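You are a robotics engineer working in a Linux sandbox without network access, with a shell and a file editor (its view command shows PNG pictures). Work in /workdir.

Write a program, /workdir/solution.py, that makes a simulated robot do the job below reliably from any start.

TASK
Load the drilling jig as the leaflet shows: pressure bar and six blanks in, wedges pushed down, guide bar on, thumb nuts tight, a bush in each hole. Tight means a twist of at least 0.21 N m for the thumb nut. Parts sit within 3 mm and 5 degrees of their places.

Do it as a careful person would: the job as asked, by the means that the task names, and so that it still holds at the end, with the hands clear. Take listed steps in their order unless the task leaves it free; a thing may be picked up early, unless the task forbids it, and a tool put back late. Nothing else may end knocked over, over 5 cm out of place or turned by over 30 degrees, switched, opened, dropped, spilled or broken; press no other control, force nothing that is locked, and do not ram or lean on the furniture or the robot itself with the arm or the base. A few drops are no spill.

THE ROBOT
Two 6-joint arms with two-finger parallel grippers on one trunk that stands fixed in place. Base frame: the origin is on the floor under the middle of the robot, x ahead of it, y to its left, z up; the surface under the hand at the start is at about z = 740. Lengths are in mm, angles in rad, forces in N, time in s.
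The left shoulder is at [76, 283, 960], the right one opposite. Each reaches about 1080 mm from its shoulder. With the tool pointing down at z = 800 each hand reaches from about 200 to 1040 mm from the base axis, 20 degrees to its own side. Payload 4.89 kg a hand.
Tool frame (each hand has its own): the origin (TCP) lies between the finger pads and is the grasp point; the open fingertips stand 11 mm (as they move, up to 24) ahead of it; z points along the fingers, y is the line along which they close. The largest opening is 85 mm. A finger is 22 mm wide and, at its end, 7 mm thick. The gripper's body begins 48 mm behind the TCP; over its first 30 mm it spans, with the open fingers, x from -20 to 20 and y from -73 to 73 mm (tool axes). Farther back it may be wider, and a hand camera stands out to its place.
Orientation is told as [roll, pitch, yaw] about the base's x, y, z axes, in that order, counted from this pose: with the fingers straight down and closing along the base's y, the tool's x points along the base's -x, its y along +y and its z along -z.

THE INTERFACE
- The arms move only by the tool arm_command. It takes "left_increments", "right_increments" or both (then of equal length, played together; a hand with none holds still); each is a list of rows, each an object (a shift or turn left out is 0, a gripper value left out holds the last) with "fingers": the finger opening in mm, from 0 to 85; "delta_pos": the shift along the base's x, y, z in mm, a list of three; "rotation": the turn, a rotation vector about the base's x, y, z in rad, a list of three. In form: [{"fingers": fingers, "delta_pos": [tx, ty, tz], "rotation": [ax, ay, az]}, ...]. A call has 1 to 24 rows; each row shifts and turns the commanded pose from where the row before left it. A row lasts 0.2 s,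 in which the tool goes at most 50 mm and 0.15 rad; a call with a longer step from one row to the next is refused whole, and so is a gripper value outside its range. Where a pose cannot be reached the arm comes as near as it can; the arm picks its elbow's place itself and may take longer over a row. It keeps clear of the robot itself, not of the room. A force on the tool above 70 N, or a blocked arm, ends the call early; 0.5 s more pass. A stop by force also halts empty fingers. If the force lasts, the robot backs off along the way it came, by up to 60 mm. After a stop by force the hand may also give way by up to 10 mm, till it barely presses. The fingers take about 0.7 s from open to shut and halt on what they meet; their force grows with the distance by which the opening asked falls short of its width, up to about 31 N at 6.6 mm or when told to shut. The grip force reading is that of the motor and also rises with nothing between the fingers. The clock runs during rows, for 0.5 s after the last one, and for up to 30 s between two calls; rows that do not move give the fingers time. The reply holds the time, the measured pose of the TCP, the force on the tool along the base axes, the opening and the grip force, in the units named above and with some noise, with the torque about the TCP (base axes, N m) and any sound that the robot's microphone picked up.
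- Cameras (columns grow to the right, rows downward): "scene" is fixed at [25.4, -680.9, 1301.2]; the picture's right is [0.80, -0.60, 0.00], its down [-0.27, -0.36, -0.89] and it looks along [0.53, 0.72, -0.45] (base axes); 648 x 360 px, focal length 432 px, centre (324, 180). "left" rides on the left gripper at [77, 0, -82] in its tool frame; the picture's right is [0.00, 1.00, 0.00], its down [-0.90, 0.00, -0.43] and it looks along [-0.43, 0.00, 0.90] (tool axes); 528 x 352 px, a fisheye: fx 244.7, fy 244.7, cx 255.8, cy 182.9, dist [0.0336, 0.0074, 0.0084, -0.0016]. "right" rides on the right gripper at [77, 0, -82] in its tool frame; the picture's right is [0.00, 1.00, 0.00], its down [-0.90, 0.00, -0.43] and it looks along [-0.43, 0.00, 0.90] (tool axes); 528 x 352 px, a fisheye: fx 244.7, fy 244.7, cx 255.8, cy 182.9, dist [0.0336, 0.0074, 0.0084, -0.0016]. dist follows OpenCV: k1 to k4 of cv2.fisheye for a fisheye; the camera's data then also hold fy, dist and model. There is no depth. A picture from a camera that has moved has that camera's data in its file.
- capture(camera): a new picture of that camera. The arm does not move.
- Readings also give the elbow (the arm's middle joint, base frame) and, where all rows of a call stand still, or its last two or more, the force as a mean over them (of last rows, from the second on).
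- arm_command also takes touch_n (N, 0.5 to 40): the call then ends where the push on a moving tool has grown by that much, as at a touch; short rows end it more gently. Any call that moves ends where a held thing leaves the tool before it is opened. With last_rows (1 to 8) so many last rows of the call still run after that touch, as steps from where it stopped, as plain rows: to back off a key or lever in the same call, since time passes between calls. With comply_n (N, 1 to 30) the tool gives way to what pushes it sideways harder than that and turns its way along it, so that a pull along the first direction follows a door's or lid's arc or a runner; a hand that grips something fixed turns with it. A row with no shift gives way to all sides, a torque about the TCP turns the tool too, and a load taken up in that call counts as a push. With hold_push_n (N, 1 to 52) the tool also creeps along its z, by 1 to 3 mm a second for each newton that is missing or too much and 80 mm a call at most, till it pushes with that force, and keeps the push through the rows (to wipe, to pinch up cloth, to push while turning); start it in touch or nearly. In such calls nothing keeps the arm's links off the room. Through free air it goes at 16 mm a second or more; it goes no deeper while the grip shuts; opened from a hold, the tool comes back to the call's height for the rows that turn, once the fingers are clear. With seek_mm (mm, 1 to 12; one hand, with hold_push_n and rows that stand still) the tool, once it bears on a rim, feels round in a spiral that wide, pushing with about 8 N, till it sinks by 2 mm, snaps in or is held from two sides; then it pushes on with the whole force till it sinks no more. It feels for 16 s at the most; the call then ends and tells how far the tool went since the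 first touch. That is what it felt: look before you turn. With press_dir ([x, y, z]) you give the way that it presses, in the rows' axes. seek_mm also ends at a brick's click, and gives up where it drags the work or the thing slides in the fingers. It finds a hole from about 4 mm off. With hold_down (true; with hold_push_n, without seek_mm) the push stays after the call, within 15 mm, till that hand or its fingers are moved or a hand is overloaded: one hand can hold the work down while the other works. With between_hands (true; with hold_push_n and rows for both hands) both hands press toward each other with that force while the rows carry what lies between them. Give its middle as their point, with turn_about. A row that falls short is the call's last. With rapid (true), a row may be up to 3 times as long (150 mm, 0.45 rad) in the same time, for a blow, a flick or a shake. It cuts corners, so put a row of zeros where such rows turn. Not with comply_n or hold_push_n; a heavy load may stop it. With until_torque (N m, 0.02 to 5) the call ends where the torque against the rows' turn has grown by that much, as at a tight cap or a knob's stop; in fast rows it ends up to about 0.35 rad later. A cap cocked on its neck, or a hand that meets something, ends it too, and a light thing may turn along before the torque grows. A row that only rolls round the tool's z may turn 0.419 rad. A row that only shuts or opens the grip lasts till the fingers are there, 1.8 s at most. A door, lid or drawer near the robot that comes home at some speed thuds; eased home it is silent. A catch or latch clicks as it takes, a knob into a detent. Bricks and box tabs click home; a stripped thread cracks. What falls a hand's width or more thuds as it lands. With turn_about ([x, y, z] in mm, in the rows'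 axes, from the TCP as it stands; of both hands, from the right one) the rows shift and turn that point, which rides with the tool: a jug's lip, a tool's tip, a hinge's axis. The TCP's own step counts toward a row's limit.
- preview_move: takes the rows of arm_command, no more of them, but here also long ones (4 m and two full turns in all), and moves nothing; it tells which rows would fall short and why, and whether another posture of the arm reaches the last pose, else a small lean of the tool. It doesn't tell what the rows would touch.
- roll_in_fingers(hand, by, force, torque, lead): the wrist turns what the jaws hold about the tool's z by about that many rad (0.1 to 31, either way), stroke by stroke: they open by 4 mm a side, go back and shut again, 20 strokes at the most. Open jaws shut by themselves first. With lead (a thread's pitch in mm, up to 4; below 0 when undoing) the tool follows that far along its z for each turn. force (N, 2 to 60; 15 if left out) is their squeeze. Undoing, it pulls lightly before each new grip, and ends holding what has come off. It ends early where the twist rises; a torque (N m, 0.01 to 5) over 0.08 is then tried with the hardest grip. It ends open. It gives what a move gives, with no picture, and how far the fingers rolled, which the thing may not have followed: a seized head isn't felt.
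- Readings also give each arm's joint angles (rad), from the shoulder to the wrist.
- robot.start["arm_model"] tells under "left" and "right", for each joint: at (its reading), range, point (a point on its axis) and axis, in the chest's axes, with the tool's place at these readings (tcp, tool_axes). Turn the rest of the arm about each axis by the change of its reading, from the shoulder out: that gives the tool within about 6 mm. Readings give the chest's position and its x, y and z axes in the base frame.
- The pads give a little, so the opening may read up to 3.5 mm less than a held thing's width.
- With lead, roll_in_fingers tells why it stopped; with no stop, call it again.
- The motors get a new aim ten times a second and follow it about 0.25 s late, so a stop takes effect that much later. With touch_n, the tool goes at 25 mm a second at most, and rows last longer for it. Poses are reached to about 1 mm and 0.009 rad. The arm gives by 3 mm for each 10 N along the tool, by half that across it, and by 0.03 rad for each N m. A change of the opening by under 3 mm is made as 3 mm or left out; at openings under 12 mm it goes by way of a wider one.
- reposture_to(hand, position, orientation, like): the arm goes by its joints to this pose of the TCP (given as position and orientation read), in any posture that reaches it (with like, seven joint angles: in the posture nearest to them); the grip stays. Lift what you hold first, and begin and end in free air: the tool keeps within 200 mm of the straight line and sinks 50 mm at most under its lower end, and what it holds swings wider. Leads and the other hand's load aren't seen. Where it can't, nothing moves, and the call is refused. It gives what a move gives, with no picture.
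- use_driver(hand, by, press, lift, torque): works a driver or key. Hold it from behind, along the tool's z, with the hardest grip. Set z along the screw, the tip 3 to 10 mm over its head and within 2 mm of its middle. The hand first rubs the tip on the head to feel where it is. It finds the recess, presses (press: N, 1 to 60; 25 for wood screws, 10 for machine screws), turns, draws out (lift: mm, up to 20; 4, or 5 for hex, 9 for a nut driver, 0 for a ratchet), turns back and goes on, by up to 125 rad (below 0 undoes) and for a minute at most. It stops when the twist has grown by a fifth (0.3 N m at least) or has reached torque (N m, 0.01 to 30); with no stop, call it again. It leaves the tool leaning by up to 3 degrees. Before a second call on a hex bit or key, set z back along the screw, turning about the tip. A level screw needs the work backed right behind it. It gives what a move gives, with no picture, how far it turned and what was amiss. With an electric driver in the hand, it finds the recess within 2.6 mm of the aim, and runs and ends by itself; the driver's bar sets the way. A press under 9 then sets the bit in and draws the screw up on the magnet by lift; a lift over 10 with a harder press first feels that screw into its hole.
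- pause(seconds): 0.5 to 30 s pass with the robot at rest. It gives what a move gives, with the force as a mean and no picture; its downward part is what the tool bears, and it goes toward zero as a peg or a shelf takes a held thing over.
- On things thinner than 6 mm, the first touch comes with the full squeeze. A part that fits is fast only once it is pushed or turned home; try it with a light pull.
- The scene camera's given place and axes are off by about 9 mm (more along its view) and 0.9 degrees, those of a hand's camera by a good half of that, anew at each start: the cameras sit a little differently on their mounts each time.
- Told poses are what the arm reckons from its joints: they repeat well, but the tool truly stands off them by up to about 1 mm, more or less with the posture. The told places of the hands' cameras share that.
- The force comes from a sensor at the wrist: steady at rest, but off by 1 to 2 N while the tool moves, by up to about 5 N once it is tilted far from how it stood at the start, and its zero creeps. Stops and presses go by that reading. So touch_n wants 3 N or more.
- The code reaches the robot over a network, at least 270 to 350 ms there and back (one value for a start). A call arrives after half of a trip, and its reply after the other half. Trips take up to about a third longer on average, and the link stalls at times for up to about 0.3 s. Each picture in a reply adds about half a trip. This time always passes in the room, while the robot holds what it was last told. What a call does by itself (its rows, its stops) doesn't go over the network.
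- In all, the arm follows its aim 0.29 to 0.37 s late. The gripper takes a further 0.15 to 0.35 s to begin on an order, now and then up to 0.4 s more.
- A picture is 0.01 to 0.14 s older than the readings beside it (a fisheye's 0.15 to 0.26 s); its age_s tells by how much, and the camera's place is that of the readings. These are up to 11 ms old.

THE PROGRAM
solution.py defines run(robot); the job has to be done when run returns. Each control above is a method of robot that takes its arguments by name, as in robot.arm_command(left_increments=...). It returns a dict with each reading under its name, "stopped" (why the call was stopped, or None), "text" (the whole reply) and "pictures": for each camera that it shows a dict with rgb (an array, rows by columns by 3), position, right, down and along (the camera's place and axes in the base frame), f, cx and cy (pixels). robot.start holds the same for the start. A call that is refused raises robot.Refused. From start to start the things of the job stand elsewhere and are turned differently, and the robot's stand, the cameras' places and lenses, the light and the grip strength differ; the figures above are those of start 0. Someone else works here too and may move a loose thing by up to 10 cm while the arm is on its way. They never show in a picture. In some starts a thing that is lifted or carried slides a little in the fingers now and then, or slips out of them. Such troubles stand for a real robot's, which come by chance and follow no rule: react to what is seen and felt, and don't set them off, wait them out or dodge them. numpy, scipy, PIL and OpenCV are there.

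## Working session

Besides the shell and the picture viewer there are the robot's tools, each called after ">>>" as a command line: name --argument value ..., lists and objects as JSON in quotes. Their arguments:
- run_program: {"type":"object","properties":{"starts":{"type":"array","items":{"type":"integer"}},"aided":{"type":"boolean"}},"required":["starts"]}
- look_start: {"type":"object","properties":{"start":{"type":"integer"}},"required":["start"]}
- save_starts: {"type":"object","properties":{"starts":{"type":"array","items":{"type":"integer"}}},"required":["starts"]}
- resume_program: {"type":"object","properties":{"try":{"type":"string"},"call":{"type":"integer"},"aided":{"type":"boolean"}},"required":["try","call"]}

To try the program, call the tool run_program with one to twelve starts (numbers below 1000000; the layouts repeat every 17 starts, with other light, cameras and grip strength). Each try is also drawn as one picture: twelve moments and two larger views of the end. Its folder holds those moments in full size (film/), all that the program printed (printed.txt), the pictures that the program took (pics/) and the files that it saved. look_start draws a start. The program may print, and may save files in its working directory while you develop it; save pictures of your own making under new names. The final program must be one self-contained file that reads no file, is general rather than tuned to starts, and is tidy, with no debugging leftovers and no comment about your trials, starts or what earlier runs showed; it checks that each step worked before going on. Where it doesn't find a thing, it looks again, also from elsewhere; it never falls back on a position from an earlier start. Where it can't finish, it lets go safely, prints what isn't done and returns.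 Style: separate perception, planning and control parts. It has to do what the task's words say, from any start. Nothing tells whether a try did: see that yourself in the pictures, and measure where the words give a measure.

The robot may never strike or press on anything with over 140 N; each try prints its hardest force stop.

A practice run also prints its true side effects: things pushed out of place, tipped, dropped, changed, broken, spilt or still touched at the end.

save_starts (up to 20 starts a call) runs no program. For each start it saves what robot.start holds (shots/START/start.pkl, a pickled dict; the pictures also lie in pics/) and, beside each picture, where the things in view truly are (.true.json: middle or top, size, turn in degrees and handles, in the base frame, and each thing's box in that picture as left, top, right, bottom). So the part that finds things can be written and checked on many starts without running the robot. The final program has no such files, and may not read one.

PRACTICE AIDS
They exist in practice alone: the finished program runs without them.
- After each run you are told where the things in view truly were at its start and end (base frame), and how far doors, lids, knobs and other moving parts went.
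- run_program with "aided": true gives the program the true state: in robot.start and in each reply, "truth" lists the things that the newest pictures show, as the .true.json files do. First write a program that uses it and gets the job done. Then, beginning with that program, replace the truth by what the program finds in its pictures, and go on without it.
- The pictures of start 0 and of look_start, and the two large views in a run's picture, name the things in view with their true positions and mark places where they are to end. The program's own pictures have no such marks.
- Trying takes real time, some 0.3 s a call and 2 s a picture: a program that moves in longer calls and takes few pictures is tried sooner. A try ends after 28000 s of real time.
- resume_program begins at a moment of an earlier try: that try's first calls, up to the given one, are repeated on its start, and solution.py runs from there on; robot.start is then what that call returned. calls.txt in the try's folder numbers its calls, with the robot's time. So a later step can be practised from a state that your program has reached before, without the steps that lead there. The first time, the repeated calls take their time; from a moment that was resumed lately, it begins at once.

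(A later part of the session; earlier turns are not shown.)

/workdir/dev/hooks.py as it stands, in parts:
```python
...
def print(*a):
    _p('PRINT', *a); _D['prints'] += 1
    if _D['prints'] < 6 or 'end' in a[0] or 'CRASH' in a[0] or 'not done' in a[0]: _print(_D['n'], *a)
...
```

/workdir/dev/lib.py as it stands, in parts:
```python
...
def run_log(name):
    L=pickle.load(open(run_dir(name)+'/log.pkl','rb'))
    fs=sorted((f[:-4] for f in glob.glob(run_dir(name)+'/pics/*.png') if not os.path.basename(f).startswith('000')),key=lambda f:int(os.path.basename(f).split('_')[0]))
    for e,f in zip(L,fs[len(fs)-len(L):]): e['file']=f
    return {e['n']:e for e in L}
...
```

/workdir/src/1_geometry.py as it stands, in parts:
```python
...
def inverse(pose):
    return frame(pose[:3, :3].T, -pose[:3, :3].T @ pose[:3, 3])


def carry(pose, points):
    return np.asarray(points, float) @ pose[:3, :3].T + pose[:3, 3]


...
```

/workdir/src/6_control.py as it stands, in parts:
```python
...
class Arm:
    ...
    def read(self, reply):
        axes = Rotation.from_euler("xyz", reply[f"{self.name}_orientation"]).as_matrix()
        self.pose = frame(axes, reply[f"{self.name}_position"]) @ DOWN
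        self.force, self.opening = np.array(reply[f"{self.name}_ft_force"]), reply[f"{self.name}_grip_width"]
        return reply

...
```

>>> run_program --starts '[204,205,206,207,208,209,210,211,212,213]'

```text
start 204: the program ran to its end; ended at 1411 s after 447 calls; force stops 0; side effects: none; picture: runs/058_start204/film.png
truly, at the start (base frame, mm): pressure bar middle [468.0, 87.0, 765.0], turned 129.0 degrees; guide bar middle [622.0, -196.0, 748.0], turned -4.0 degrees; slat blank middle [474.0, 284.0, 806.0], turned -88.0 degrees; slat blank middle [522.0, 286.0, 806.0], turned -88.0 degrees; slat blank middle [570.0, 288.0, 806.0], turned -88.0 degrees; slat blank middle [618.0, 290.0, 806.0], turned -88.0 degrees; slat blank middle [572.0, 232.0, 806.0], turned -88.0 degrees; slat blank middle [620.0, 234.0, 806.0], turned -88.0 degrees; clamping wedge middle [476.0, 228.0, 786.0], turned -88.0 degrees; clamping wedge middle [524.0, 230.0, 786.0], turned -88.0 degrees; drill bush middle [439.0, -156.0, 753.0], turned 138.0 degrees; drill bush middle [489.0, -317.0, 753.0], turned -161.0 degrees; drill bush middle [448.0, -48.0, 753.0], turned -61.0 degrees; drill bush middle [471.0, -99.0, 753.0], turned -25.0 degrees; drill bush middle [722.0, 66.0, 753.0], turned -86.0 degrees; drill bush middle [762.0, -309.0, 753.0], turned -112.0 degrees
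truly, at the end (base frame, mm): pressure bar middle [617.0, 19.0, 785.0], turned 90.0 degrees; guide bar middle [639.0, 19.0, 888.0], turned 90.0 degrees; slat blank middle [638.0, -31.0, 820.0], turned -90.0 degrees; slat blank middle [638.0, 37.0, 820.0], turned -90.0 degrees; slat blank middle [638.0, 71.0, 820.0], turned -90.0 degrees; slat blank middle [638.0, 105.0, 820.0], turned -90.0 degrees; slat blank middle [638.0, 3.0, 820.0], turned -90.0 degrees; slat blank middle [638.0, -65.0, 820.0], turned -90.0 degrees; clamping wedge middle [603.0, -32.0, 806.0], turned -90.0 degrees; clamping wedge middle [603.0, 70.0, 806.0], turned -90.0 degrees; drill bush middle [639.0, 71.0, 894.0], turned 167.0 degrees; drill bush middle [639.0, -31.0, 894.0], turned -57.0 degrees; drill bush middle [639.0, 37.0, 894.0], turned -41.0 degrees; drill bush middle [639.0, 3.0, 894.0], turned 50.0 degrees; drill bush middle [638.0, 105.0, 894.0], turned 144.0 degrees; drill bush middle [639.0, -65.0, 894.0], turned -62.0 degrees

start 205: the program ran to its end; ended at 1451 s after 438 calls; force stops 0; side effects: none; picture: runs/058_start205/film.png
truly, at the start (base frame, mm): pressure bar middle [596.0, -21.0, 765.0], turned -91.0 degrees; guide bar middle [509.0, -52.0, 748.0], turned 99.0 degrees; slat blank middle [507.0, 229.0, 806.0], turned -70.0 degrees; slat blank middle [552.0, 246.0, 806.0], turned -70.0 degrees; slat blank middle [597.0, 262.0, 806.0], turned -70.0 degrees; slat blank middle [642.0, 279.0, 806.0], turned -70.0 degrees; slat blank middle [616.0, 210.0, 806.0], turned -70.0 degrees; slat blank middle [661.0, 227.0, 806.0], turned -70.0 degrees; clamping wedge middle [526.0, 176.0, 786.0], turned -70.0 degrees; clamping wedge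 middle [571.0, 193.0, 786.0], turned -70.0 degrees; drill bush middle [604.0, -229.0, 753.0], turned -17.0 degrees; drill bush middle [823.0, -454.0, 753.0], turned -144.0 degrees; drill bush middle [803.0, -253.0, 748.0], turned -116.0 degrees; drill bush middle [494.0, -315.0, 753.0], turned 61.0 degrees; drill bush middle [839.0, 41.0, 753.0], turned -21.0 degrees; drill bush middle [546.0, -333.0, 753.0], turned -94.0 degrees
truly, at the end (base frame, mm): pressure bar middle [717.0, -31.0, 785.0], turned -90.0 degrees; guide bar middle [739.0, -30.0, 888.0], turned 90.0 degrees; slat blank middle [738.0, -47.0, 820.0], turned -90.0 degrees; slat blank middle [738.0, -115.0, 820.0], turned -90.0 degrees; slat blank middle [738.0, -13.0, 820.0], turned -90.0 degrees; slat blank middle [738.0, 55.0, 820.0], turned -90.0 degrees; slat blank middle [738.0, 21.0, 820.0], turned -90.0 degrees; slat blank middle [738.0, -81.0, 820.0], turned -90.0 degrees; clamping wedge middle [703.0, 21.0, 806.0], turned -90.0 degrees; clamping wedge middle [703.0, -81.0, 806.0], turned -90.0 degrees; drill bush middle [739.0, -13.0, 895.0], turned 12.0 degrees; drill bush middle [739.0, -115.0, 894.0], turned -28.0 degrees; drill bush middle [739.0, 55.0, 894.0], turned -107.0 degrees; drill bush middle [739.0, -81.0, 895.0], turned 106.0 degrees; drill bush middle [739.0, 21.0, 894.0], turned -8.0 degrees; drill bush middle [739.0, -47.0, 894.0], turned -43.0 degrees

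start 206: the program ran to its end; ended at 1223 s after 354 calls; force stops 0; side effects: none; picture: runs/058_start206/film.png
truly, at the start (base frame, mm): pressure bar middle [542.0, -80.0, 765.0], turned 41.0 degrees; guide bar middle [628.0, -287.0, 748.0], turned 178.0 degrees; slat blank middle [536.0, 120.0, 806.0], turned -61.0 degrees; slat blank middle [578.0, 143.0, 806.0], turned -61.0 degrees; slat blank middle [620.0, 167.0, 806.0], turned -61.0 degrees; slat blank middle [661.0, 190.0, 806.0], turned -61.0 degrees; slat blank middle [647.0, 118.0, 806.0], turned -61.0 degrees; slat blank middle [689.0, 141.0, 806.0], turned -61.0 degrees; clamping wedge middle [563.0, 71.0, 786.0], turned -61.0 degrees; clamping wedge middle [605.0, 94.0, 786.0], turned -61.0 degrees; drill bush middle [518.0, -218.0, 753.0], turned 158.0 degrees; drill bush middle [420.0, -360.0, 753.0], turned 153.0 degrees; drill bush middle [806.0, -524.0, 753.0], turned 44.0 degrees; drill bush middle [846.0, -205.0, 753.0], turned 27.0 degrees; drill bush middle [564.0, -392.0, 753.0], turned 63.0 degrees; drill bush middle [550.0, -463.0, 753.0], turned 161.0 degrees
truly, at the end (base frame, mm): pressure bar middle [717.0, -81.0, 785.0], turned 90.0 degrees; guide bar middle [738.0, -81.0, 888.0], turned -90.0 degrees; slat blank middle [738.0, -131.0, 820.0], turned -90.0 degrees; slat blank middle [738.0, -165.0, 820.0], turned -90.0 degrees; slat blank middle [738.0, -63.0, 820.0], turned -90.0 degrees; slat blank middle [738.0, 5.0, 820.0], turned -90.0 degrees; slat blank middle [738.0, -29.0, 820.0], turned -90.0 degrees; slat blank middle [738.0, -97.0, 820.0], turned -90.0 degrees; clamping wedge middle [703.0, -131.0, 806.0], turned -90.0 degrees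; clamping wedge middle [703.0, -29.0, 806.0], turned -90.0 degrees; drill bush middle [738.0, 5.0, 894.0], turned 148.0 degrees; drill bush middle [738.0, -98.0, 894.0], turned -146.0 degrees; drill bush middle [739.0, -132.0, 894.0], turned -45.0 degrees; drill bush middle [739.0, -64.0, 894.0], turned 124.0 degrees; drill bush middle [739.0, -30.0, 894.0], turned -129.0 degrees; thumb nut middle [738.0, -215.0, 906.0], turned -175.0 degrees
trouble: the right hand does not hold the bush as it should
trouble: there is no room to grip the bush
trouble: there is no room to grip the bush
trouble: there is no room to grip the bush
trouble: there is no room to grip the bush
trouble: there is no room to grip the bush
not done: bush in place, bush pushed down, last look

start 207: the program ran to its end; ended at 1303 s after 405 calls; force stops 0; side effects: none; picture: runs/058_start207/film.png
truly, at the start (base frame, mm): pressure bar middle [473.0, -11.0, 765.0], turned -89.0 degrees; guide bar middle [623.0, -198.0, 748.0], turned -1.0 degrees; slat blank middle [440.0, 230.0, 806.0], turned -68.0 degrees; slat blank middle [485.0, 249.0, 806.0], turned -68.0 degrees; slat blank middle [529.0, 267.0, 806.0], turned -68.0 degrees; slat blank middle [573.0, 285.0, 806.0], turned -68.0 degrees; slat blank middle [550.0, 215.0, 806.0], turned -68.0 degrees; slat blank middle [595.0, 233.0, 806.0], turned -68.0 degrees; clamping wedge middle [461.0, 179.0, 786.0], turned -68.0 degrees; clamping wedge middle [506.0, 197.0, 786.0], turned -68.0 degrees; drill bush middle [550.0, -333.0, 753.0], turned 105.0 degrees; drill bush middle [446.0, -310.0, 753.0], turned -7.0 degrees; drill bush middle [385.0, -202.0, 753.0], turned -1.0 degrees; drill bush middle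 [894.0, -354.0, 753.0], turned 4.0 degrees; drill bush middle [769.0, -147.0, 753.0], turned -76.0 degrees; drill bush middle [428.0, -86.0, 753.0], turned -123.0 degrees
truly, at the end (base frame, mm): pressure bar middle [617.0, 19.0, 785.0], turned -90.0 degrees; guide bar middle [639.0, 20.0, 888.0], turned 90.0 degrees; slat blank middle [638.0, 37.0, 820.0], turned -90.0 degrees; slat blank middle [638.0, -31.0, 820.0], turned -90.0 degrees; slat blank middle [638.0, 3.0, 820.0], turned -90.0 degrees; slat blank middle [638.0, 105.0, 820.0], turned -90.0 degrees; slat blank middle [638.0, 71.0, 820.0], turned -90.0 degrees; slat blank middle [638.0, -65.0, 820.0], turned -90.0 degrees; clamping wedge middle [603.0, -31.0, 806.0], turned -90.0 degrees; clamping wedge middle [603.0, 71.0, 806.0], turned -90.0 degrees; drill bush middle [638.0, 2.0, 894.0], turned 143.0 degrees; drill bush middle [639.0, -31.0, 894.0], turned 42.0 degrees; drill bush middle [639.0, 105.0, 894.0], turned 58.0 degrees; drill bush middle [639.0, -66.0, 894.0], turned 55.0 degrees; drill bush middle [639.0, 37.0, 894.0], turned -55.0 degrees; drill bush middle [639.0, 71.0, 894.0], turned -46.0 degrees

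start 208: the program ran to its end; ended at 1361 s after 417 calls; force stops 0; side effects: none; picture: runs/058_start208/film.png
truly, at the start (base frame, mm): pressure bar middle [437.0, -106.0, 765.0], turned 178.0 degrees; guide bar middle [628.0, -240.0, 748.0], turned 0.0 degrees; slat blank middle [430.0, 261.0, 806.0], turned -85.0 degrees; slat blank middle [478.0, 264.0, 806.0], turned -85.0 degrees; slat blank middle [526.0, 268.0, 806.0], turned -85.0 degrees; slat blank middle [574.0, 272.0, 806.0], turned -85.0 degrees; slat blank middle [530.0, 213.0, 806.0], turned -85.0 degrees; slat blank middle [578.0, 216.0, 806.0], turned -85.0 degrees; clamping wedge middle [435.0, 205.0, 786.0], turned -85.0 degrees; clamping wedge middle [482.0, 209.0, 786.0], turned -85.0 degrees; drill bush middle [888.0, -325.0, 753.0], turned -24.0 degrees; drill bush middle [776.0, -189.0, 753.0], turned 153.0 degrees; drill bush middle [733.0, -149.0, 753.0], turned 138.0 degrees; drill bush middle [570.0, -404.0, 753.0], turned 79.0 degrees; drill bush middle [716.0, -22.0, 753.0], turned 136.0 degrees; drill bush middle [343.0, -254.0, 753.0], turned -73.0 degrees
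truly, at the end (base frame, mm): pressure bar middle [617.0, -30.0, 785.0], turned -90.0 degrees; guide bar middle [638.0, -30.0, 888.0], turned 90.0 degrees; slat blank middle [638.0, -115.0, 820.0], turned -90.0 degrees; slat blank middle [638.0, -81.0, 820.0], turned -90.0 degrees; slat blank middle [638.0, -13.0, 820.0], turned -90.0 degrees; slat blank middle [638.0, 55.0, 820.0], turned -90.0 degrees; slat blank middle [638.0, 21.0, 820.0], turned -90.0 degrees; slat blank middle [638.0, -47.0, 820.0], turned -90.0 degrees; clamping wedge middle [603.0, 21.0, 806.0], turned -90.0 degrees; clamping wedge middle [603.0, -82.0, 806.0], turned -90.0 degrees; drill bush middle [638.0, -115.0, 894.0], turned 26.0 degrees; drill bush middle [638.0, -47.0, 894.0], turned 172.0 degrees; drill bush middle [638.0, 21.0, 894.0], turned 129.0 degrees; drill bush middle [638.0, -81.0, 894.0], turned 137.0 degrees; drill bush middle [638.0, 55.0, 894.0], turned 137.0 degrees; drill bush middle [638.0, -13.0, 894.0], turned -31.0 degrees

start 209: the program ran to its end; ended at 1469 s after 474 calls; force stops 0; side effects: none; picture: runs/058_start209/film.png
truly, at the start (base frame, mm): pressure bar middle [409.0, -104.0, 765.0], turned 174.0 degrees; guide bar middle [672.0, -249.0, 748.0], turned 2.0 degrees; slat blank middle [625.0, 289.0, 806.0], turned -117.0 degrees; slat blank middle [668.0, 267.0, 806.0], turned -117.0 degrees; slat blank middle [710.0, 245.0, 806.0], turned -117.0 degrees; slat blank middle [753.0, 223.0, 806.0], turned -117.0 degrees; slat blank middle [685.0, 195.0, 806.0], turned -117.0 degrees; slat blank middle [727.0, 173.0, 806.0], turned -117.0 degrees; clamping wedge middle [599.0, 239.0, 786.0], turned -117.0 degrees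; clamping wedge middle [642.0, 217.0, 786.0], turned -117.0 degrees; drill bush middle [807.0, -91.0, 753.0], turned 173.0 degrees; drill bush middle [671.0, -413.0, 753.0], turned -92.0 degrees; drill bush middle [459.0, -234.0, 753.0], turned 174.0 degrees; drill bush middle [567.0, -125.0, 753.0], turned 55.0 degrees; drill bush middle [758.0, -182.0, 753.0], turned 86.0 degrees; drill bush middle [786.0, 65.0, 753.0], turned -56.0 degrees
truly, at the end (base frame, mm): pressure bar middle [667.0, -31.0, 785.0], turned -90.0 degrees; guide bar middle [689.0, -30.0, 888.0], turned 90.0 degrees; slat blank middle [688.0, -13.0, 820.0], turned -90.0 degrees; slat blank middle [688.0, 55.0, 820.0], turned -90.0 degrees; slat blank middle [688.0, 21.0, 820.0], turned -90.0 degrees; slat blank middle [688.0, -81.0, 820.0], turned -90.0 degrees; slat blank middle [688.0, -115.0, 820.0], turned -90.0 degrees; slat blank middle [688.0, -47.0, 820.0], turned -90.0 degrees; clamping wedge middle [653.0, -81.0, 806.0], turned -90.0 degrees; clamping wedge middle [653.0, 21.0, 806.0], turned -90.0 degrees; drill bush middle [689.0, -81.0, 894.0], turned -130.0 degrees; drill bush middle [689.0, -115.0, 894.0], turned -53.0 degrees; drill bush middle [689.0, -13.0, 894.0], turned -145.0 degrees; drill bush middle [689.0, 21.0, 894.0], turned 56.0 degrees; drill bush middle [689.0, 55.0, 894.0], turned 135.0 degrees; drill bush middle [688.0, -47.0, 894.0], turned 41.0 degrees

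start 210: the program ran to its end; ended at 1335 s after 403 calls; force stops 0; side effects: none; picture: runs/058_start210/film.png
truly, at the start (base frame, mm): pressure bar middle [592.0, -36.0, 765.0], turned -100.0 degrees; guide bar middle [671.0, -231.0, 748.0], turned -2.0 degrees; slat blank middle [582.0, 225.0, 806.0], turned -72.0 degrees; slat blank middle [628.0, 240.0, 806.0], turned -72.0 degrees; slat blank middle [673.0, 255.0, 806.0], turned -72.0 degrees; slat blank middle [719.0, 270.0, 806.0], turned -72.0 degrees; slat blank middle [691.0, 202.0, 806.0], turned -72.0 degrees; slat blank middle [736.0, 217.0, 806.0], turned -72.0 degrees; clamping wedge middle [600.0, 172.0, 786.0], turned -72.0 degrees; clamping wedge middle [645.0, 187.0, 786.0], turned -72.0 degrees; drill bush middle [661.0, -466.0, 753.0], turned -134.0 degrees; drill bush middle [539.0, -289.0, 753.0], turned 147.0 degrees; drill bush middle [795.0, -28.0, 753.0], turned 62.0 degrees; drill bush middle [593.0, -307.0, 753.0], turned 96.0 degrees; drill bush middle [382.0, -177.0, 753.0], turned 178.0 degrees; drill bush middle [789.0, -148.0, 753.0], turned 160.0 degrees
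truly, at the end (base frame, mm): pressure bar middle [667.0, -30.0, 785.0], turned -90.0 degrees; guide bar middle [688.0, -30.0, 888.0], turned 90.0 degrees; slat blank middle [688.0, -47.0, 820.0], turned -90.0 degrees; slat blank middle [688.0, -13.0, 820.0], turned -90.0 degrees; slat blank middle [688.0, 55.0, 820.0], turned -90.0 degrees; slat blank middle [688.0, 21.0, 820.0], turned -90.0 degrees; slat blank middle [688.0, -81.0, 820.0], turned -90.0 degrees; slat blank middle [688.0, -115.0, 820.0], turned -90.0 degrees; clamping wedge middle [653.0, -81.0, 806.0], turned -90.0 degrees; clamping wedge middle [653.0, 21.0, 806.0], turned -90.0 degrees; drill bush middle [688.0, -81.0, 894.0], turned 139.0 degrees; drill bush middle [688.0, -13.0, 894.0], turned -174.0 degrees; drill bush middle [688.0, 55.0, 894.0], turned 52.0 degrees; drill bush middle [688.0, -46.0, 894.0], turned 147.0 degrees; drill bush middle [688.0, -115.0, 894.0], turned -152.0 degrees; drill bush middle [688.0, 21.0, 894.0], turned 131.0 degrees

start 211: the program ran to its end; ended at 1389 s after 424 calls; force stops 0; side effects: none; picture: runs/058_start211/film.png
truly, at the start (base frame, mm): pressure bar middle [464.0, 7.0, 765.0], turned -168.0 degrees; guide bar middle [623.0, -232.0, 748.0], turned -11.0 degrees; slat blank middle [511.0, 267.0, 806.0], turned -81.0 degrees; slat blank middle [558.0, 275.0, 806.0], turned -81.0 degrees; slat blank middle [605.0, 282.0, 806.0], turned -81.0 degrees; slat blank middle [653.0, 290.0, 806.0], turned -81.0 degrees; slat blank middle [614.0, 227.0, 806.0], turned -81.0 degrees; slat blank middle [661.0, 234.0, 806.0], turned -81.0 degrees; clamping wedge middle [519.0, 212.0, 786.0], turned -81.0 degrees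; clamping wedge middle [567.0, 219.0, 786.0], turned -81.0 degrees; drill bush middle [765.0, 5.0, 753.0], turned 144.0 degrees; drill bush middle [506.0, -344.0, 753.0], turned 173.0 degrees; drill bush middle [802.0, -44.0, 753.0], turned -95.0 degrees; drill bush middle [600.0, -381.0, 753.0], turned 55.0 degrees; drill bush middle [867.0, -305.0, 753.0], turned -142.0 degrees; drill bush middle [579.0, -324.0, 753.0], turned -145.0 degrees
truly, at the end (base frame, mm): pressure bar middle [667.0, -31.0, 785.0], turned -90.0 degrees; guide bar middle [689.0, -31.0, 888.0], turned 90.0 degrees; slat blank middle [688.0, -115.0, 820.0], turned -90.0 degrees; slat blank middle [688.0, -81.0, 820.0], turned -90.0 degrees; slat blank middle [688.0, 21.0, 820.0], turned -90.0 degrees; slat blank middle [688.0, 55.0, 820.0], turned -90.0 degrees; slat blank middle [688.0, -13.0, 820.0], turned -90.0 degrees; slat blank middle [688.0, -47.0, 820.0], turned -90.0 degrees; clamping wedge middle [653.0, -81.0, 806.0], turned -90.0 degrees; clamping wedge middle [653.0, 21.0, 806.0], turned -90.0 degrees; drill bush middle [688.0, 55.0, 894.0], turned 145.0 degrees; drill bush middle [689.0, -82.0, 894.0], turned -127.0 degrees; drill bush middle [689.0, 20.0, 894.0], turned -37.0 degrees; drill bush middle [688.0, -47.0, 894.0], turned 143.0 degrees; drill bush middle [688.0, -116.0, 894.0], turned -123.0 degrees; drill bush middle [689.0, -13.0, 894.0], turned -56.0 degrees

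start 212: the program ran to its end; ended at 1573 s after 486 calls; force stops 0; side effects: none; picture: runs/058_start212/film.png
truly, at the start (base frame, mm): pressure bar middle [493.0, 74.0, 765.0], turned -84.0 degrees; guide bar middle [608.0, -205.0, 748.0], turned 0.0 degrees; slat blank middle [475.0, 343.0, 806.0], turned -109.0 degrees; slat blank middle [520.0, 327.0, 806.0], turned -109.0 degrees; slat blank middle [566.0, 311.0, 806.0], turned -109.0 degrees; slat blank middle [611.0, 295.0, 806.0], turned -109.0 degrees; slat blank middle [547.0, 258.0, 806.0], turned -109.0 degrees; slat blank middle [592.0, 242.0, 806.0], turned -109.0 degrees; clamping wedge middle [457.0, 290.0, 786.0], turned -109.0 degrees; clamping wedge middle [502.0, 274.0, 786.0], turned -109.0 degrees; drill bush middle [481.0, -397.0, 753.0], turned 8.0 degrees; drill bush middle [626.0, -383.0, 753.0], turned 105.0 degrees; drill bush middle [396.0, -50.0, 753.0], turned 44.0 degrees; drill bush middle [552.0, -35.0, 748.0], turned 82.0 degrees; drill bush middle [528.0, -93.0, 753.0], turned -49.0 degrees; drill bush middle [369.0, -288.0, 753.0], turned 119.0 degrees
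truly, at the end (base frame, mm): pressure bar middle [617.0, 19.0, 785.0], turned -90.0 degrees; guide bar middle [639.0, 19.0, 888.0], turned 90.0 degrees; slat blank middle [638.0, -65.0, 820.0], turned -90.0 degrees; slat blank middle [638.0, 37.0, 820.0], turned -90.0 degrees; slat blank middle [638.0, 105.0, 820.0], turned -90.0 degrees; slat blank middle [638.0, 3.0, 820.0], turned -90.0 degrees; slat blank middle [638.0, 71.0, 820.0], turned -90.0 degrees; slat blank middle [638.0, -31.0, 820.0], turned -90.0 degrees; clamping wedge middle [603.0, -31.0, 806.0], turned -90.0 degrees; clamping wedge middle [603.0, 71.0, 806.0], turned -90.0 degrees; drill bush middle [639.0, 3.0, 894.0], turned 81.0 degrees; drill bush middle [639.0, -31.0, 894.0], turned 171.0 degrees; drill bush middle [639.0, 36.0, 894.0], turned 63.0 degrees; drill bush middle [639.0, 104.0, 894.0], turned 48.0 degrees; drill bush middle [639.0, 70.0, 894.0], turned 58.0 degrees; drill bush middle [639.0, -66.0, 894.0], turned 173.0 degrees
trouble: the right hand does not hold the guide bar as it should

start 213: the program ran to its end; ended at 1387 s after 436 calls; force stops 0; side effects: none; picture: runs/058_start213/film.png
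truly, at the start (base frame, mm): pressure bar middle [485.0, 97.0, 765.0], turned 7.0 degrees; guide bar middle [373.0, -162.0, 748.0], turned -67.0 degrees; slat blank middle [597.0, 225.0, 806.0], turned -87.0 degrees; slat blank middle [645.0, 227.0, 806.0], turned -87.0 degrees; slat blank middle [693.0, 229.0, 806.0], turned -87.0 degrees; slat blank middle [741.0, 231.0, 806.0], turned -87.0 degrees; slat blank middle [695.0, 173.0, 806.0], turned -87.0 degrees; slat blank middle [743.0, 175.0, 806.0], turned -87.0 degrees; clamping wedge middle [600.0, 169.0, 786.0], turned -87.0 degrees; clamping wedge middle [647.0, 171.0, 786.0], turned -87.0 degrees; drill bush middle [430.0, -374.0, 753.0], turned 40.0 degrees; drill bush middle [463.0, -453.0, 753.0], turned 29.0 degrees; drill bush middle [751.0, -72.0, 753.0], turned 170.0 degrees; drill bush middle [521.0, -237.0, 753.0], turned -27.0 degrees; drill bush middle [718.0, -113.0, 753.0], turned -117.0 degrees; drill bush middle [481.0, -377.0, 753.0], turned -81.0 degrees
truly, at the end (base frame, mm): pressure bar middle [617.0, -81.0, 785.0], turned 90.0 degrees; guide bar middle [638.0, -80.0, 888.0], turned -90.0 degrees; slat blank middle [638.0, -131.0, 820.0], turned -90.0 degrees; slat blank middle [638.0, -63.0, 820.0], turned -90.0 degrees; slat blank middle [638.0, -97.0, 820.0], turned -90.0 degrees; slat blank middle [638.0, -29.0, 820.0], turned -90.0 degrees; slat blank middle [638.0, -165.0, 820.0], turned -90.0 degrees; slat blank middle [638.0, 5.0, 820.0], turned -90.0 degrees; clamping wedge middle [603.0, -131.0, 806.0], turned -90.0 degrees; clamping wedge middle [603.0, -29.0, 806.0], turned -90.0 degrees; drill bush middle [638.0, -165.0, 894.0], turned 129.0 degrees; drill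 bush middle [638.0, -131.0, 894.0], turned 11.0 degrees; drill bush middle [638.0, -63.0, 894.0], turned -138.0 degrees; drill bush middle [638.0, -29.0, 894.0], turned 41.0 degrees; drill bush middle [638.0, 5.0, 894.0], turned 143.0 degrees; drill bush middle [638.0, -97.0, 894.0], turned 27.0 degrees
```

```bash
cd /workdir; ls runs/058_start206 runs/058_start206/film; ls runs/058_start206/pics | grep png | tail -14; tail -32 runs/058_start206/calls.txt | cut -c1-220
```

```text
runs/058_start206:
calls.txt
film
film.png
pics
printed.txt
solution.py

runs/058_start206/film:
00_0s.png
01_38s.png
02_60s.png
03_134s.png
04_191s.png
05_241s.png
06_333s.png
07_414s.png
08_575s.png
09_943s.png
10_1049s.png
11_1223s.png
341_right.png
344_right.png
351_right.png
353_right.png
355_right.png
357_right.png
364_right.png
369_right.png
372_right.png
379_right.png
384_right.png
386_right.png
393_right.png
404_right.png
323 1117.2 s arm_command
324 1119.0 s arm_command
325 1121.5 s arm_command
326 1122.9 s arm_command
327 1128.1 s arm_command
328 1128.5 s capture
329 1130.6 s arm_command
330 1134.0 s arm_command
331 1135.5 s arm_command
332 1138.1 s arm_command
333 1138.5 s capture
334 1148.3 s arm_command
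335 1148.7 s capture
336 1150.7 s arm_command
337 1153.3 s arm_command
338 1155.1 s arm_command
339 1157.7 s arm_command
340 1159.1 s arm_command
341 1164.1 s arm_command
342 1164.5 s capture
343 1166.5 s arm_command
344 1168.6 s arm_command
345 1173.9 s arm_command
346 1179.3 s arm_command
347 1184.7 s arm_command
348 1190.1 s arm_command
349 1191.4 s arm_command
350 1192.8 s arm_command
351 1195.3 s arm_command
352 1195.7 s capture
353 1221.4 s arm_command
354 1223.2 s arm_command
```

View /workdir/runs/058_start206/film.png

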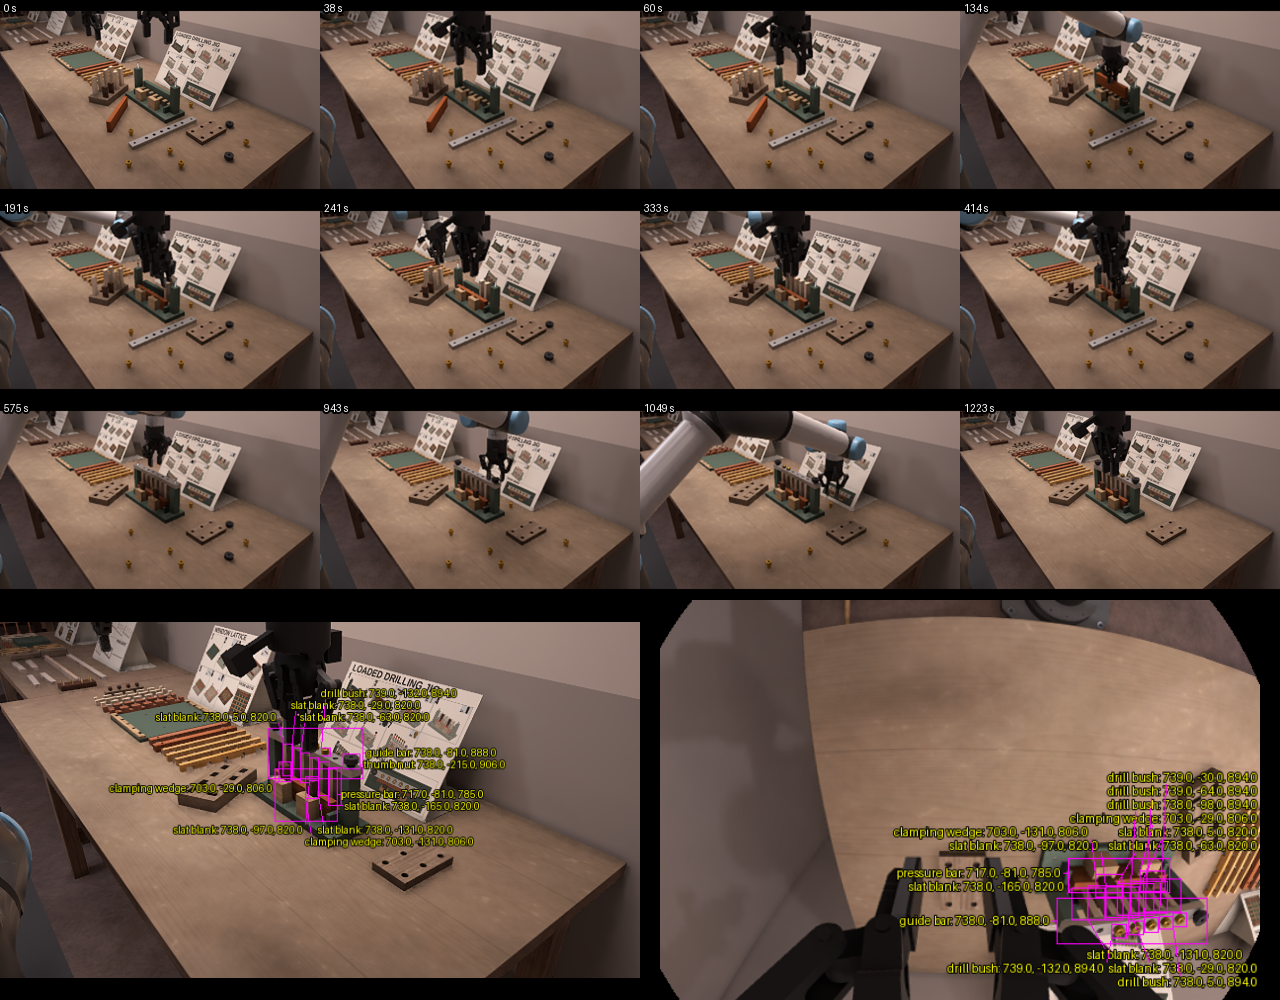

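```bash
cd /workdir; cat dev/mont.py; ls runs/058_start206/pics | grep png | wc -l; ls -la --time-style=full-iso runs/058_start206/pics | grep png | tail -22; grep -n capture runs/058_start206/calls.txt | tail -24; cat runs/058_start206/printed.txt
```

```text
import sys,cv2,numpy as np,glob
def mont(ims,out,cols=3,scale=1.0,labels=None):
    ims=[cv2.resize(i,None,fx=scale,fy=scale,interpolation=cv2.INTER_CUBIC if scale>1 else cv2.INTER_AREA) if scale!=1 else i.copy() for i in ims]
    H=max(i.shape[0] for i in ims);W=max(i.shape[1] for i in ims)
    rows=-(-len(ims)//cols)
    M=np.zeros((rows*H,cols*W,3),np.uint8)
    for k,i in enumerate(ims):
        y,x=k//cols*H,k%cols*W
        M[y:y+i.shape[0],x:x+i.shape[1]]=i
        if labels: cv2.putText(M,str(labels[k]),(x+4,y+14),0,0.45,(0,255,255),1)
    cv2.imwrite(out,M)
if __name__=='__main__':
    out,cols,scale=sys.argv[1],int(sys.argv[2]),float(sys.argv[3])
    fs=sys.argv[4:]
    mont([cv2.imread(f) for f in fs],out,cols,scale,[f.split('/')[-1] for f in fs])
75
-rw-r--r-- 1 agent agent 239106 1970-01-01 00:00:00.000000000 +0000 295_right.png
-rw-r--r-- 1 agent agent 255629 1970-01-01 00:00:00.000000000 +0000 302_right.png
-rw-r--r-- 1 agent agent 271044 1970-01-01 00:00:00.000000000 +0000 312_right.png
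-rw-r--r-- 1 agent agent 241763 1970-01-01 00:00:00.000000000 +0000 314_right.png
-rw-r--r-- 1 agent agent 269102 1970-01-01 00:00:00.000000000 +0000 322_right.png
-rw-r--r-- 1 agent agent 271358 1970-01-01 00:00:00.000000000 +0000 327_right.png
-rw-r--r-- 1 agent agent 238681 1970-01-01 00:00:00.000000000 +0000 329_right.png
-rw-r--r-- 1 agent agent 286032 1970-01-01 00:00:00.000000000 +0000 336_right.png
-rw-r--r-- 1 agent agent 285446 1970-01-01 00:00:00.000000000 +0000 341_right.png
-rw-r--r-- 1 agent agent 254983 1970-01-01 00:00:00.000000000 +0000 344_right.png
-rw-r--r-- 1 agent agent 263707 1970-01-01 00:00:00.000000000 +0000 351_right.png
-rw-r--r-- 1 agent agent 260218 1970-01-01 00:00:00.000000000 +0000 353_right.png
-rw-r--r-- 1 agent agent 264607 1970-01-01 00:00:00.000000000 +0000 355_right.png
-rw-r--r-- 1 agent agent 236518 1970-01-01 00:00:00.000000000 +0000 357_right.png
-rw-r--r-- 1 agent agent 282293 1970-01-01 00:00:00.000000000 +0000 364_right.png
-rw-r--r-- 1 agent agent 282364 1970-01-01 00:00:00.000000000 +0000 369_right.png
-rw-r--r-- 1 agent agent 235383 1970-01-01 00:00:00.000000000 +0000 372_right.png
-rw-r--r-- 1 agent agent 279142 1970-01-01 00:00:00.000000000 +0000 379_right.png
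-rw-r--r-- 1 agent agent 281395 1970-01-01 00:00:00.000000000 +0000 384_right.png
-rw-r--r-- 1 agent agent 237211 1970-01-01 00:00:00.000000000 +0000 386_right.png
-rw-r--r-- 1 agent agent 277287 1970-01-01 00:00:00.000000000 +0000 393_right.png
-rw-r--r-- 1 agent agent 263425 1970-01-01 00:00:00.000000000 +0000 404_right.png
239:239 596.9 s capture
247:247 778.6 s capture
249:249 784.9 s capture
256:256 800.6 s capture
264:264 983.0 s capture
266:266 987.5 s capture
273:273 1002.9 s capture
278:278 1012.9 s capture
280:280 1018.5 s capture
287:287 1034.5 s capture
292:292 1044.6 s capture
294:294 1049.3 s capture
301:301 1062.6 s capture
303:303 1067.1 s capture
305:305 1071.6 s capture
307:307 1077.7 s capture
314:314 1093.3 s capture
319:319 1103.4 s capture
321:321 1112.7 s capture
328:328 1128.5 s capture
333:333 1138.5 s capture
335:335 1148.7 s capture
342:342 1164.5 s capture
352:352 1195.7 s capture
trouble: the right hand does not hold the bush as it should
trouble: there is no room to grip the bush
trouble: there is no room to grip the bush
trouble: there is no room to grip the bush
trouble: there is no room to grip the bush
trouble: there is no room to grip the bush
not done: bush in place, bush pushed down, last look
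```

```bash
cd /workdir; P=runs/058_start206/pics; python3 dev/mont.py /tmp/o.png 3 1.0 $P/341_right.png $P/344_right.png $P/351_right.png $P/353_right.png $P/355_right.png $P/357_right.png; cat $P/344_right.json; ls /tmp/o.png
```

```text
{"position": [797.1, -265.4, 907.5], "right": [-0.7659, 0.6429, 0.0016], "down": [0.5803, 0.6903, 0.4321], "along": [0.2766, 0.3319, -0.9019], "f": 244.7, "cx": 255.8, "cy": 182.9, "fy": 244.7, "dist": [0.0336, 0.0074, 0.0084, -0.0016], "model": "fisheye", "age_s": 0.216}/tmp/o.png
```

View /tmp/o.png

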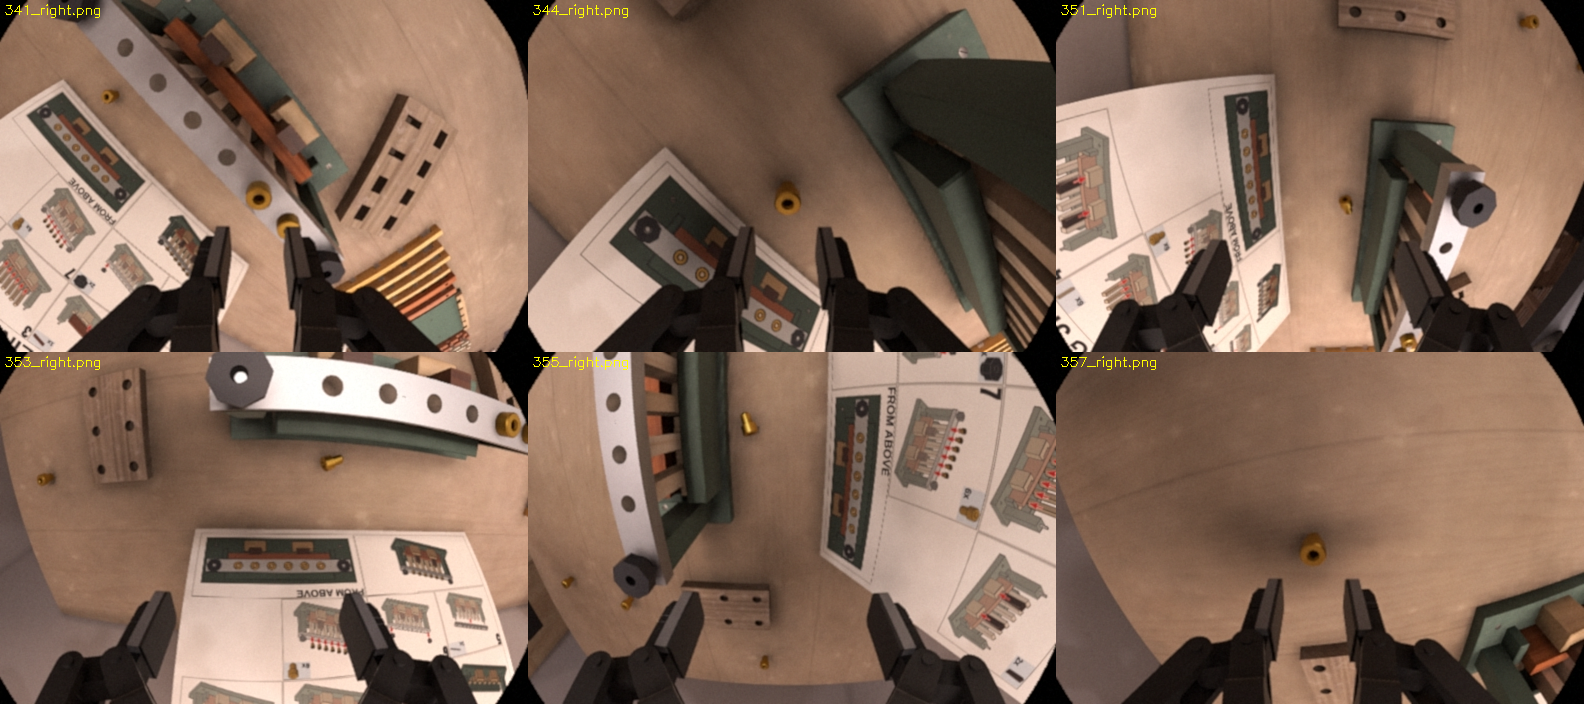

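```bash
cd /workdir; cat dev/cover.py; echo ------; cat dev/cover2.py; echo -----; cat dev/ex_askew.py; echo -----; cat dev/dbg_shove2.py; echo ----; grep -n "def plan_shove" -A42 -r src.bak_*/5_planning.py | cut -d- -f3- | head -60
```

```text
"""cover.py A B: lying bushes round the loaded jig; which can be had by which means."""
import sys
args=list(map(int,sys.argv[1:])); sys.argv=['x']
exec(open('/workdir/dev/stress.py').read().split("if __name__")[0])
R=[Fake(n).reach for n in ('right','left')]
def case(seed):
    r=np.random.default_rng(seed); B=[b for b in bodies_of(seed%17) if b.kind in (JIG,LEAFLET,BOARD,RACK)]; jig=next(b for b in B if b.kind is JIG)
    B+=[Body(s.kind,s.pose(jig)) for s in SEATS[:-3]]
    while True:
        p=carry(jig.pose,(r.uniform(-230,230),r.uniform(-140,130),0)); b=Body(BUSH,BUSH.resting(BUSH.rests[2],p[0],p[1],r.uniform(0,6.28)))
        if gap(b,B)>2: return b,B,jig
def can_grip(b,B): return any(best_stance(re,MOUNT,BUSH,b.pose,g,B,(7,),1.5).pose is not None for re in R for g in grips(BUSH))
if __name__=='__main__':
    out=[]
    for seed in range(*args):
        b,B,jig=case(seed); ok=can_grip(b,B); out.append((seed,ok,carry(inverse(jig.pose),b.middle)[:2],gap(b,B)))
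    pickle.dump(out,open(f'/tmp/cover{args[0]}.pkl','wb'))
------
import sys
args=sys.argv[1:]; sys.argv=['x']
exec(open('/workdir/dev/cover.py').read().rsplit("if __name__",1)[0].replace("args=list","_a=list"))
O=pickle.load(open('/tmp/cover0.pkl','rb'))+pickle.load(open('/tmp/cover150.pkl','rb'))
hard=[case(o[0])+(o[3],) for o in O if not o[1]]
L=run_log('049_start55'); B=known_of(L[max(L)]); p=next(b for b in B if b.kind is BUSH and not b.upright); hard.append((p,[b for b in B if b is not p],None,24))
def make(angles,offsets,depths,leans):
    G=[]
    for a in np.radians(angles):
        axis=np.array([np.sin(a),0,np.cos(a)]); side=np.cross(axis,Y); s=BUSH.shape.corners@axis; width=np.ptp(s)
        hi,lo=(BUSH.shape.corners[np.abs(s-f(s))<.3].mean(0) for f in (np.max,np.min)); mid=(hi+lo)/2; mid[1]=0
        for off,depth,lean in itertools.product(offsets,depths,np.radians(leans)):
            if abs(off)+abs((hi-lo)@side)/2>10: continue
            along=carry(turn(*axis*lean),-Y)
            G.append(Grip(frame(np.c_[np.cross(axis,along),axis,along],mid+off*side+along*(depth-fingertip(width))),width,0,3))
    return G
T={'flipZ':make([0,180],[0],[3,0],[0]),'Z+off':make([0,180],[0,7,-7],[3,0],[0]),'X+off':make([90,270],[0,7,-7],[3,0],[0,15,-15,30,-30]),
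   'diag30':make([30,150,210,330],[0],[2,0],[0,20,-20]),'diag30+off':make([30,150,210,330],[0,6,-6],[2,0],[0,20,-20]),'diag60':make([60,120,240,300],[0],[2,0],[0,20,-20]),
   'diag45':make([45,135,225,315],[0,5,-5],[2,0],[0,20,-20]),'diag70':make([70,110,250,290],[0],[2,0],[0,20,-20])}
for k in args:
    ok=[any(best_stance(re,MOUNT,BUSH,b.pose,g,B,(7,),1.5).pose is not None for re in R for g in T[k]) for b,B,_,_ in hard]
    print(f'{k:11}',len(T[k]),''.join('x' if o else '.' for o,h in zip(ok,hard) if h[3]<10),''.join('x' if o else '.' for o,h in zip(ok,hard) if h[3]>=10),flush=True)
-----
_all = grips(BUSH); _grips = grips; _only = [None]
def grips(kind): return _only[0] if kind is BUSH and _only[0] else _grips(kind)
def _exp(self, angle, lean, depth_cost):
    axis = carry(turn(y=np.radians(angle or 0)), Z)
    _only[0] = [g for g in _all if g.cost >= 2 and np.allclose(g.tool[:3, 1], axis, atol=1e-3) and (abs(g.tool[1, 2]) < .99) == lean][depth_cost:] if angle is not None else [g for g in _all if abs(g.lean - 1.45) < .2 and g.cost < 1]
    for _ in range(2):
        parts = [p for p in self.world.lying(BUSH) if not p.upright]
        checked = all(p.checked for p in parts)
        _p('EXP', angle, lean, len(_only[0]), [(p.middle, p.pose[:3, 2]) for p in parts])
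        self.move_one(parts)
        if checked: break
def _once(self, *a):
    done = []
    def step():
        if not done: done.append(1); _exp(self, *a)
    return step
Job.steps = lambda self: [('e', _once(self, *a)) for a in ((None, False, 0), (22.5, False, 0), (45, False, 0), (67.5, False, 0), (112.5, True, 0), (135, True, 0), (157.5, False, 1), (0, False, 1), (180, True, 0), (225, False, 1), (292.5, False, 1), (337.5, True, 1), (315, True, 1))]
-----
import sys
seeds=list(map(int,sys.argv[1:])); sys.argv=['x']
src=open('/workdir/dev/stress_real.py').read().rsplit("if __name__",1)[0]
exec(src)
import cv2
def draw(w,part,name):
    img=np.full((1000,800,3),255,np.uint8)
    def px(P): return np.c_[400-P[:,1]*0.8+0, 1000-(P[:,0]-150)*1.1].astype(int)
    for b in w.bodies():
        P=carry(b.pose,b.shape.cloud)
        q=np.c_[400-P[:,1]*0.7, 800-(P[:,0]-150)*0.7].astype(int)
        for (u,v),z in zip(q,P[:,2]):
            if 0<=u<800 and 0<=v<1000: img[v,u]=(0,0,255) if b is part else (int(max(0,200-(z-TABLE)*1.2)),)*3
    cv2.imwrite(name,cv2.resize(img[200:750,100:800],None,fx=1.5,fy=1.5))
for seed in seeds:
    j=Dry2(layout(seed),seed)
    for name,step in j.steps()[1:-1]:
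        try: step()
        except Trouble as e:
            kind=next((k for k in KINDS.values() if k.name in name),None)
            print(seed,name,e,j.notes)
            for part in j.world.lying(kind):
                draw(j.world,part,f'/tmp/sh{seed}.png')
                bodies=j.world.bodies(part)
                points, count = carry(part.pose, part.shape.cloud), 16 if part.kind in (NUT, BUSH) else 4
                least, axis = min(room(points, bodies), 5) - 1, part.pose[:3, np.argmax(part.shape.size)]
                ways = [carry(turn(z=np.arctan2(axis[1], axis[0]) + 2 * np.pi * i / count), X) for i in range(count)]
                for arm in j.arms:
                  for way in ways:
                    s=''
                    for length in (30,60,90,130,180):
                        free=all(room(points + step * way, bodies) > least for step in np.arange(length, 0, -10))
                        if not free: s+='x'; continue
                        push=plan_push(arm.reach,part,way,length,bodies); goal=shift(*length * way) @ part.pose
                        g=any(best_stance(arm.reach, MOUNT, part.kind, goal, grip, bodies, (14,), 5).pose is not None for grip in grips(part.kind) if grip.cost < 1.5)
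                        s+='.pgB'[bool(push)+2*g]
                    print('  ',arm.name,way[:2].round(2),s)
            break
----
src.bak_0930/5_planning.py:254:def plan_shove(reach, mount, part, bodies):
    """The shortest push that brings a part to where it can be gripped; or None. A bar is pushed squarely."""
    points, count = carry(part.pose, part.shape.cloud), 16 if part.kind in (NUT, BUSH) else 4
    least, axis = min(room(points, bodies), 5) - 1, part.pose[:3, np.argmax(part.shape.size)]
    ways = [carry(turn(z=np.arctan2(axis[1], axis[0]) + 2 * np.pi * i / count), X) for i in range(count)]
    for length, way in itertools.product((30, 60, 90, 130, 180), ways):
        if all(room(points + step * way, bodies) > least for step in np.arange(length, 0, -10)):
            push, goal = plan_push(reach, part, way, length, bodies), shift(*length * way) @ part.pose
            if push and any(best_stance(reach, mount, part.kind, goal, grip, bodies, (14,), 5).pose is not None
                            for grip in grips(part.kind) if grip.cost < 1.5):
                return push
    return None


def hover_over(reach, tool, opening, bodies):
    """The lowest pose over a grip at which the hand may arrive without feeling its way."""
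    for height in range(45, 250, 10):
        if hand_room(reach, shift(z=height) @ tool, opening, bodies) >= 8:
            break
    return shift(z=height) @ tool


def plan_poke(reach, jig, point, quarters, bodies):
    """The roomiest pose, square to the jig, that has the shut fingertips at a point."""
    tools = [frame((jig.pose @ turn(z=quarter * np.pi / 2) @ DOWN)[:3, :3], point + (0, 0, fingertip(0)))
             for quarter in quarters]
    return max(tools, key=lambda tool: 100 * reach.can(tool) + hand_room(reach, tool, 0, bodies) - abs(reach.roll(tool)))
```

```bash
cd /workdir; python3 - <<'EOF'
exec(open('/workdir/dev/lib.py').read())
start=pickle.load(open('runs/054_start104/start.pkl','rb'))
for j,(a,r) in enumerate(zip(start['arm_model']['right']['at'],start['arm_model']['right']['range'])): print(j,a,r,start['arm_model']['right']['point'][j],start['arm_model']['right']['axis'][j])
for d in sorted(glob.glob('runs/05[46]_*')):
    L=run_log(d); S=L[max(L)]['state']; n=int(d.split('start')[1])
    jig,leaf,rack,board=(S['fix'][k][1] for k in('jig','leaflet','rack','board'))
    rel=inverse(jig)
    near=[carry(rel,b[1][:3,3])[:2].round() for b in S['first'] if b[0] in('bush','thumb nut')]
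    near=[tuple(p) for p in near if abs(p[0])<230 and -140<p[1]<200]
    print(n%17,d[5:],jig[:2,3].round(),'leaflet foot',carry(rel@leaf,[(0,-213,0),(0,213,0)])[:,:2].round().tolist(),[(int(a),int(b)) for a,b in near])
EOF
```

```text
0 -0.27105 [-2.96706, 2.96706] [60.0, -420.0, 0.0] [0.0, 0.0, 1.0]
1 0.11065 [-1.65806, 1.95477] [97.0, -287.0, 0.0] [0.2678, 0.9635, 0.0]
2 0.0 [0.0, 0.0] [97.0, -287.0, 0.0] [0.0, 0.0, 0.0]
3 1.55945 [0.03491, 2.86234] [107.1, -425.8, 422.4] [0.2678, 0.9635, 0.0]
4 1.66906 [-1.15192, 4.76475] [482.9, -530.3, 383.5] [-0.2678, -0.9635, 0.0]
5 1.57097 [-2.96706, 2.96706] [516.9, -407.9, 383.5] [-0.9635, 0.2678, 0.0011]
6 -0.26878 [-3.05433, 3.05433] [613.2, -434.7, 283.4] [-0.0011, 0.0001, -1.0]
15 054_start100 [687.  20.] leaflet foot [[177.0, 170.0], [-249.0, 168.0]] [(-11, 94), (109, 124), (229, 52)]
16 054_start101 [639.  70.] leaflet foot [[210.0, 169.0], [-216.0, 162.0]] [(-1, 125)]
0 054_start102 [639.  21.] leaflet foot [[184.0, 161.0], [-242.0, 165.0]] [(-46, 84)]
1 054_start103 [739. -30.] leaflet foot [[121.0, 172.0], [-305.0, 171.0]] [(-70, 101), (199, -134), (229, 76)]
2 054_start104 [738. -81.] leaflet foot [[211.0, 151.0], [-215.0, 152.0]] [(126, 108)]
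3 054_start105 [638.  20.] leaflet foot [[92.0, 89.0], [-333.0, 125.0]] [(168, 131)]
10 054_start44 [638.  20.] leaflet foot [[94.0, 103.0], [-329.0, 156.0]] [(-9, 70), (207, 7), (206, 79), (182, 177), (104, 45)]
16 054_start50 [638.  71.] leaflet foot [[203.0, 172.0], [-222.0, 164.0]] [(0, 125)]
4 056_start106 [637. -31.] leaflet foot [[127.0, 167.0], [-298.0, 137.0]] [(-9, 78), (118, 95), (158, 138)]
5 056_start107 [688. -31.] leaflet foot [[210.0, 157.0], [-216.0, 158.0]] [(-95, 98), (151, 69), (61, 119), (94, -121)]
6 056_start108 [688. -28.] leaflet foot [[122.0, 151.0], [-304.0, 163.0]] [(69, 107), (0, 107), (119, 101)]
7 056_start109 [689. -31.] leaflet foot [[198.0, 155.0], [-228.0, 162.0]] [(-36, 77), (14, 113)]
8 056_start110 [639.  19.] leaflet foot [[159.0, 139.0], [-264.0, 94.0]] [(112, -110), (55, -72)]
9 056_start111 [638. -79.] leaflet foot [[217.0, 149.0], [-209.0, 148.0]] [(219, -3), (183, 83), (33, 81), (158, -116), (-7, 114)]
10 056_start112 [638.  20.] leaflet foot [[95.0, 110.0], [-328.0, 160.0]] [(-9, 71), (208, 8), (207, 80), (183, 178), (103, 46)]
11 056_start113 [686.  21.] leaflet foot [[216.0, 161.0], [-210.0, 160.0]] [(59, -112), (147, 122)]
12 056_start114 [688. -30.] leaflet foot [[230.0, 158.0], [-196.0, 158.0]] [(-21, -123), (85, 87), (211, 34), (71, 132), (183, 100)]
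13 056_start115 [688.  20.] leaflet foot [[217.0, 155.0], [-209.0, 155.0]] [(87, -135), (54, 90), (125, 73)]
```

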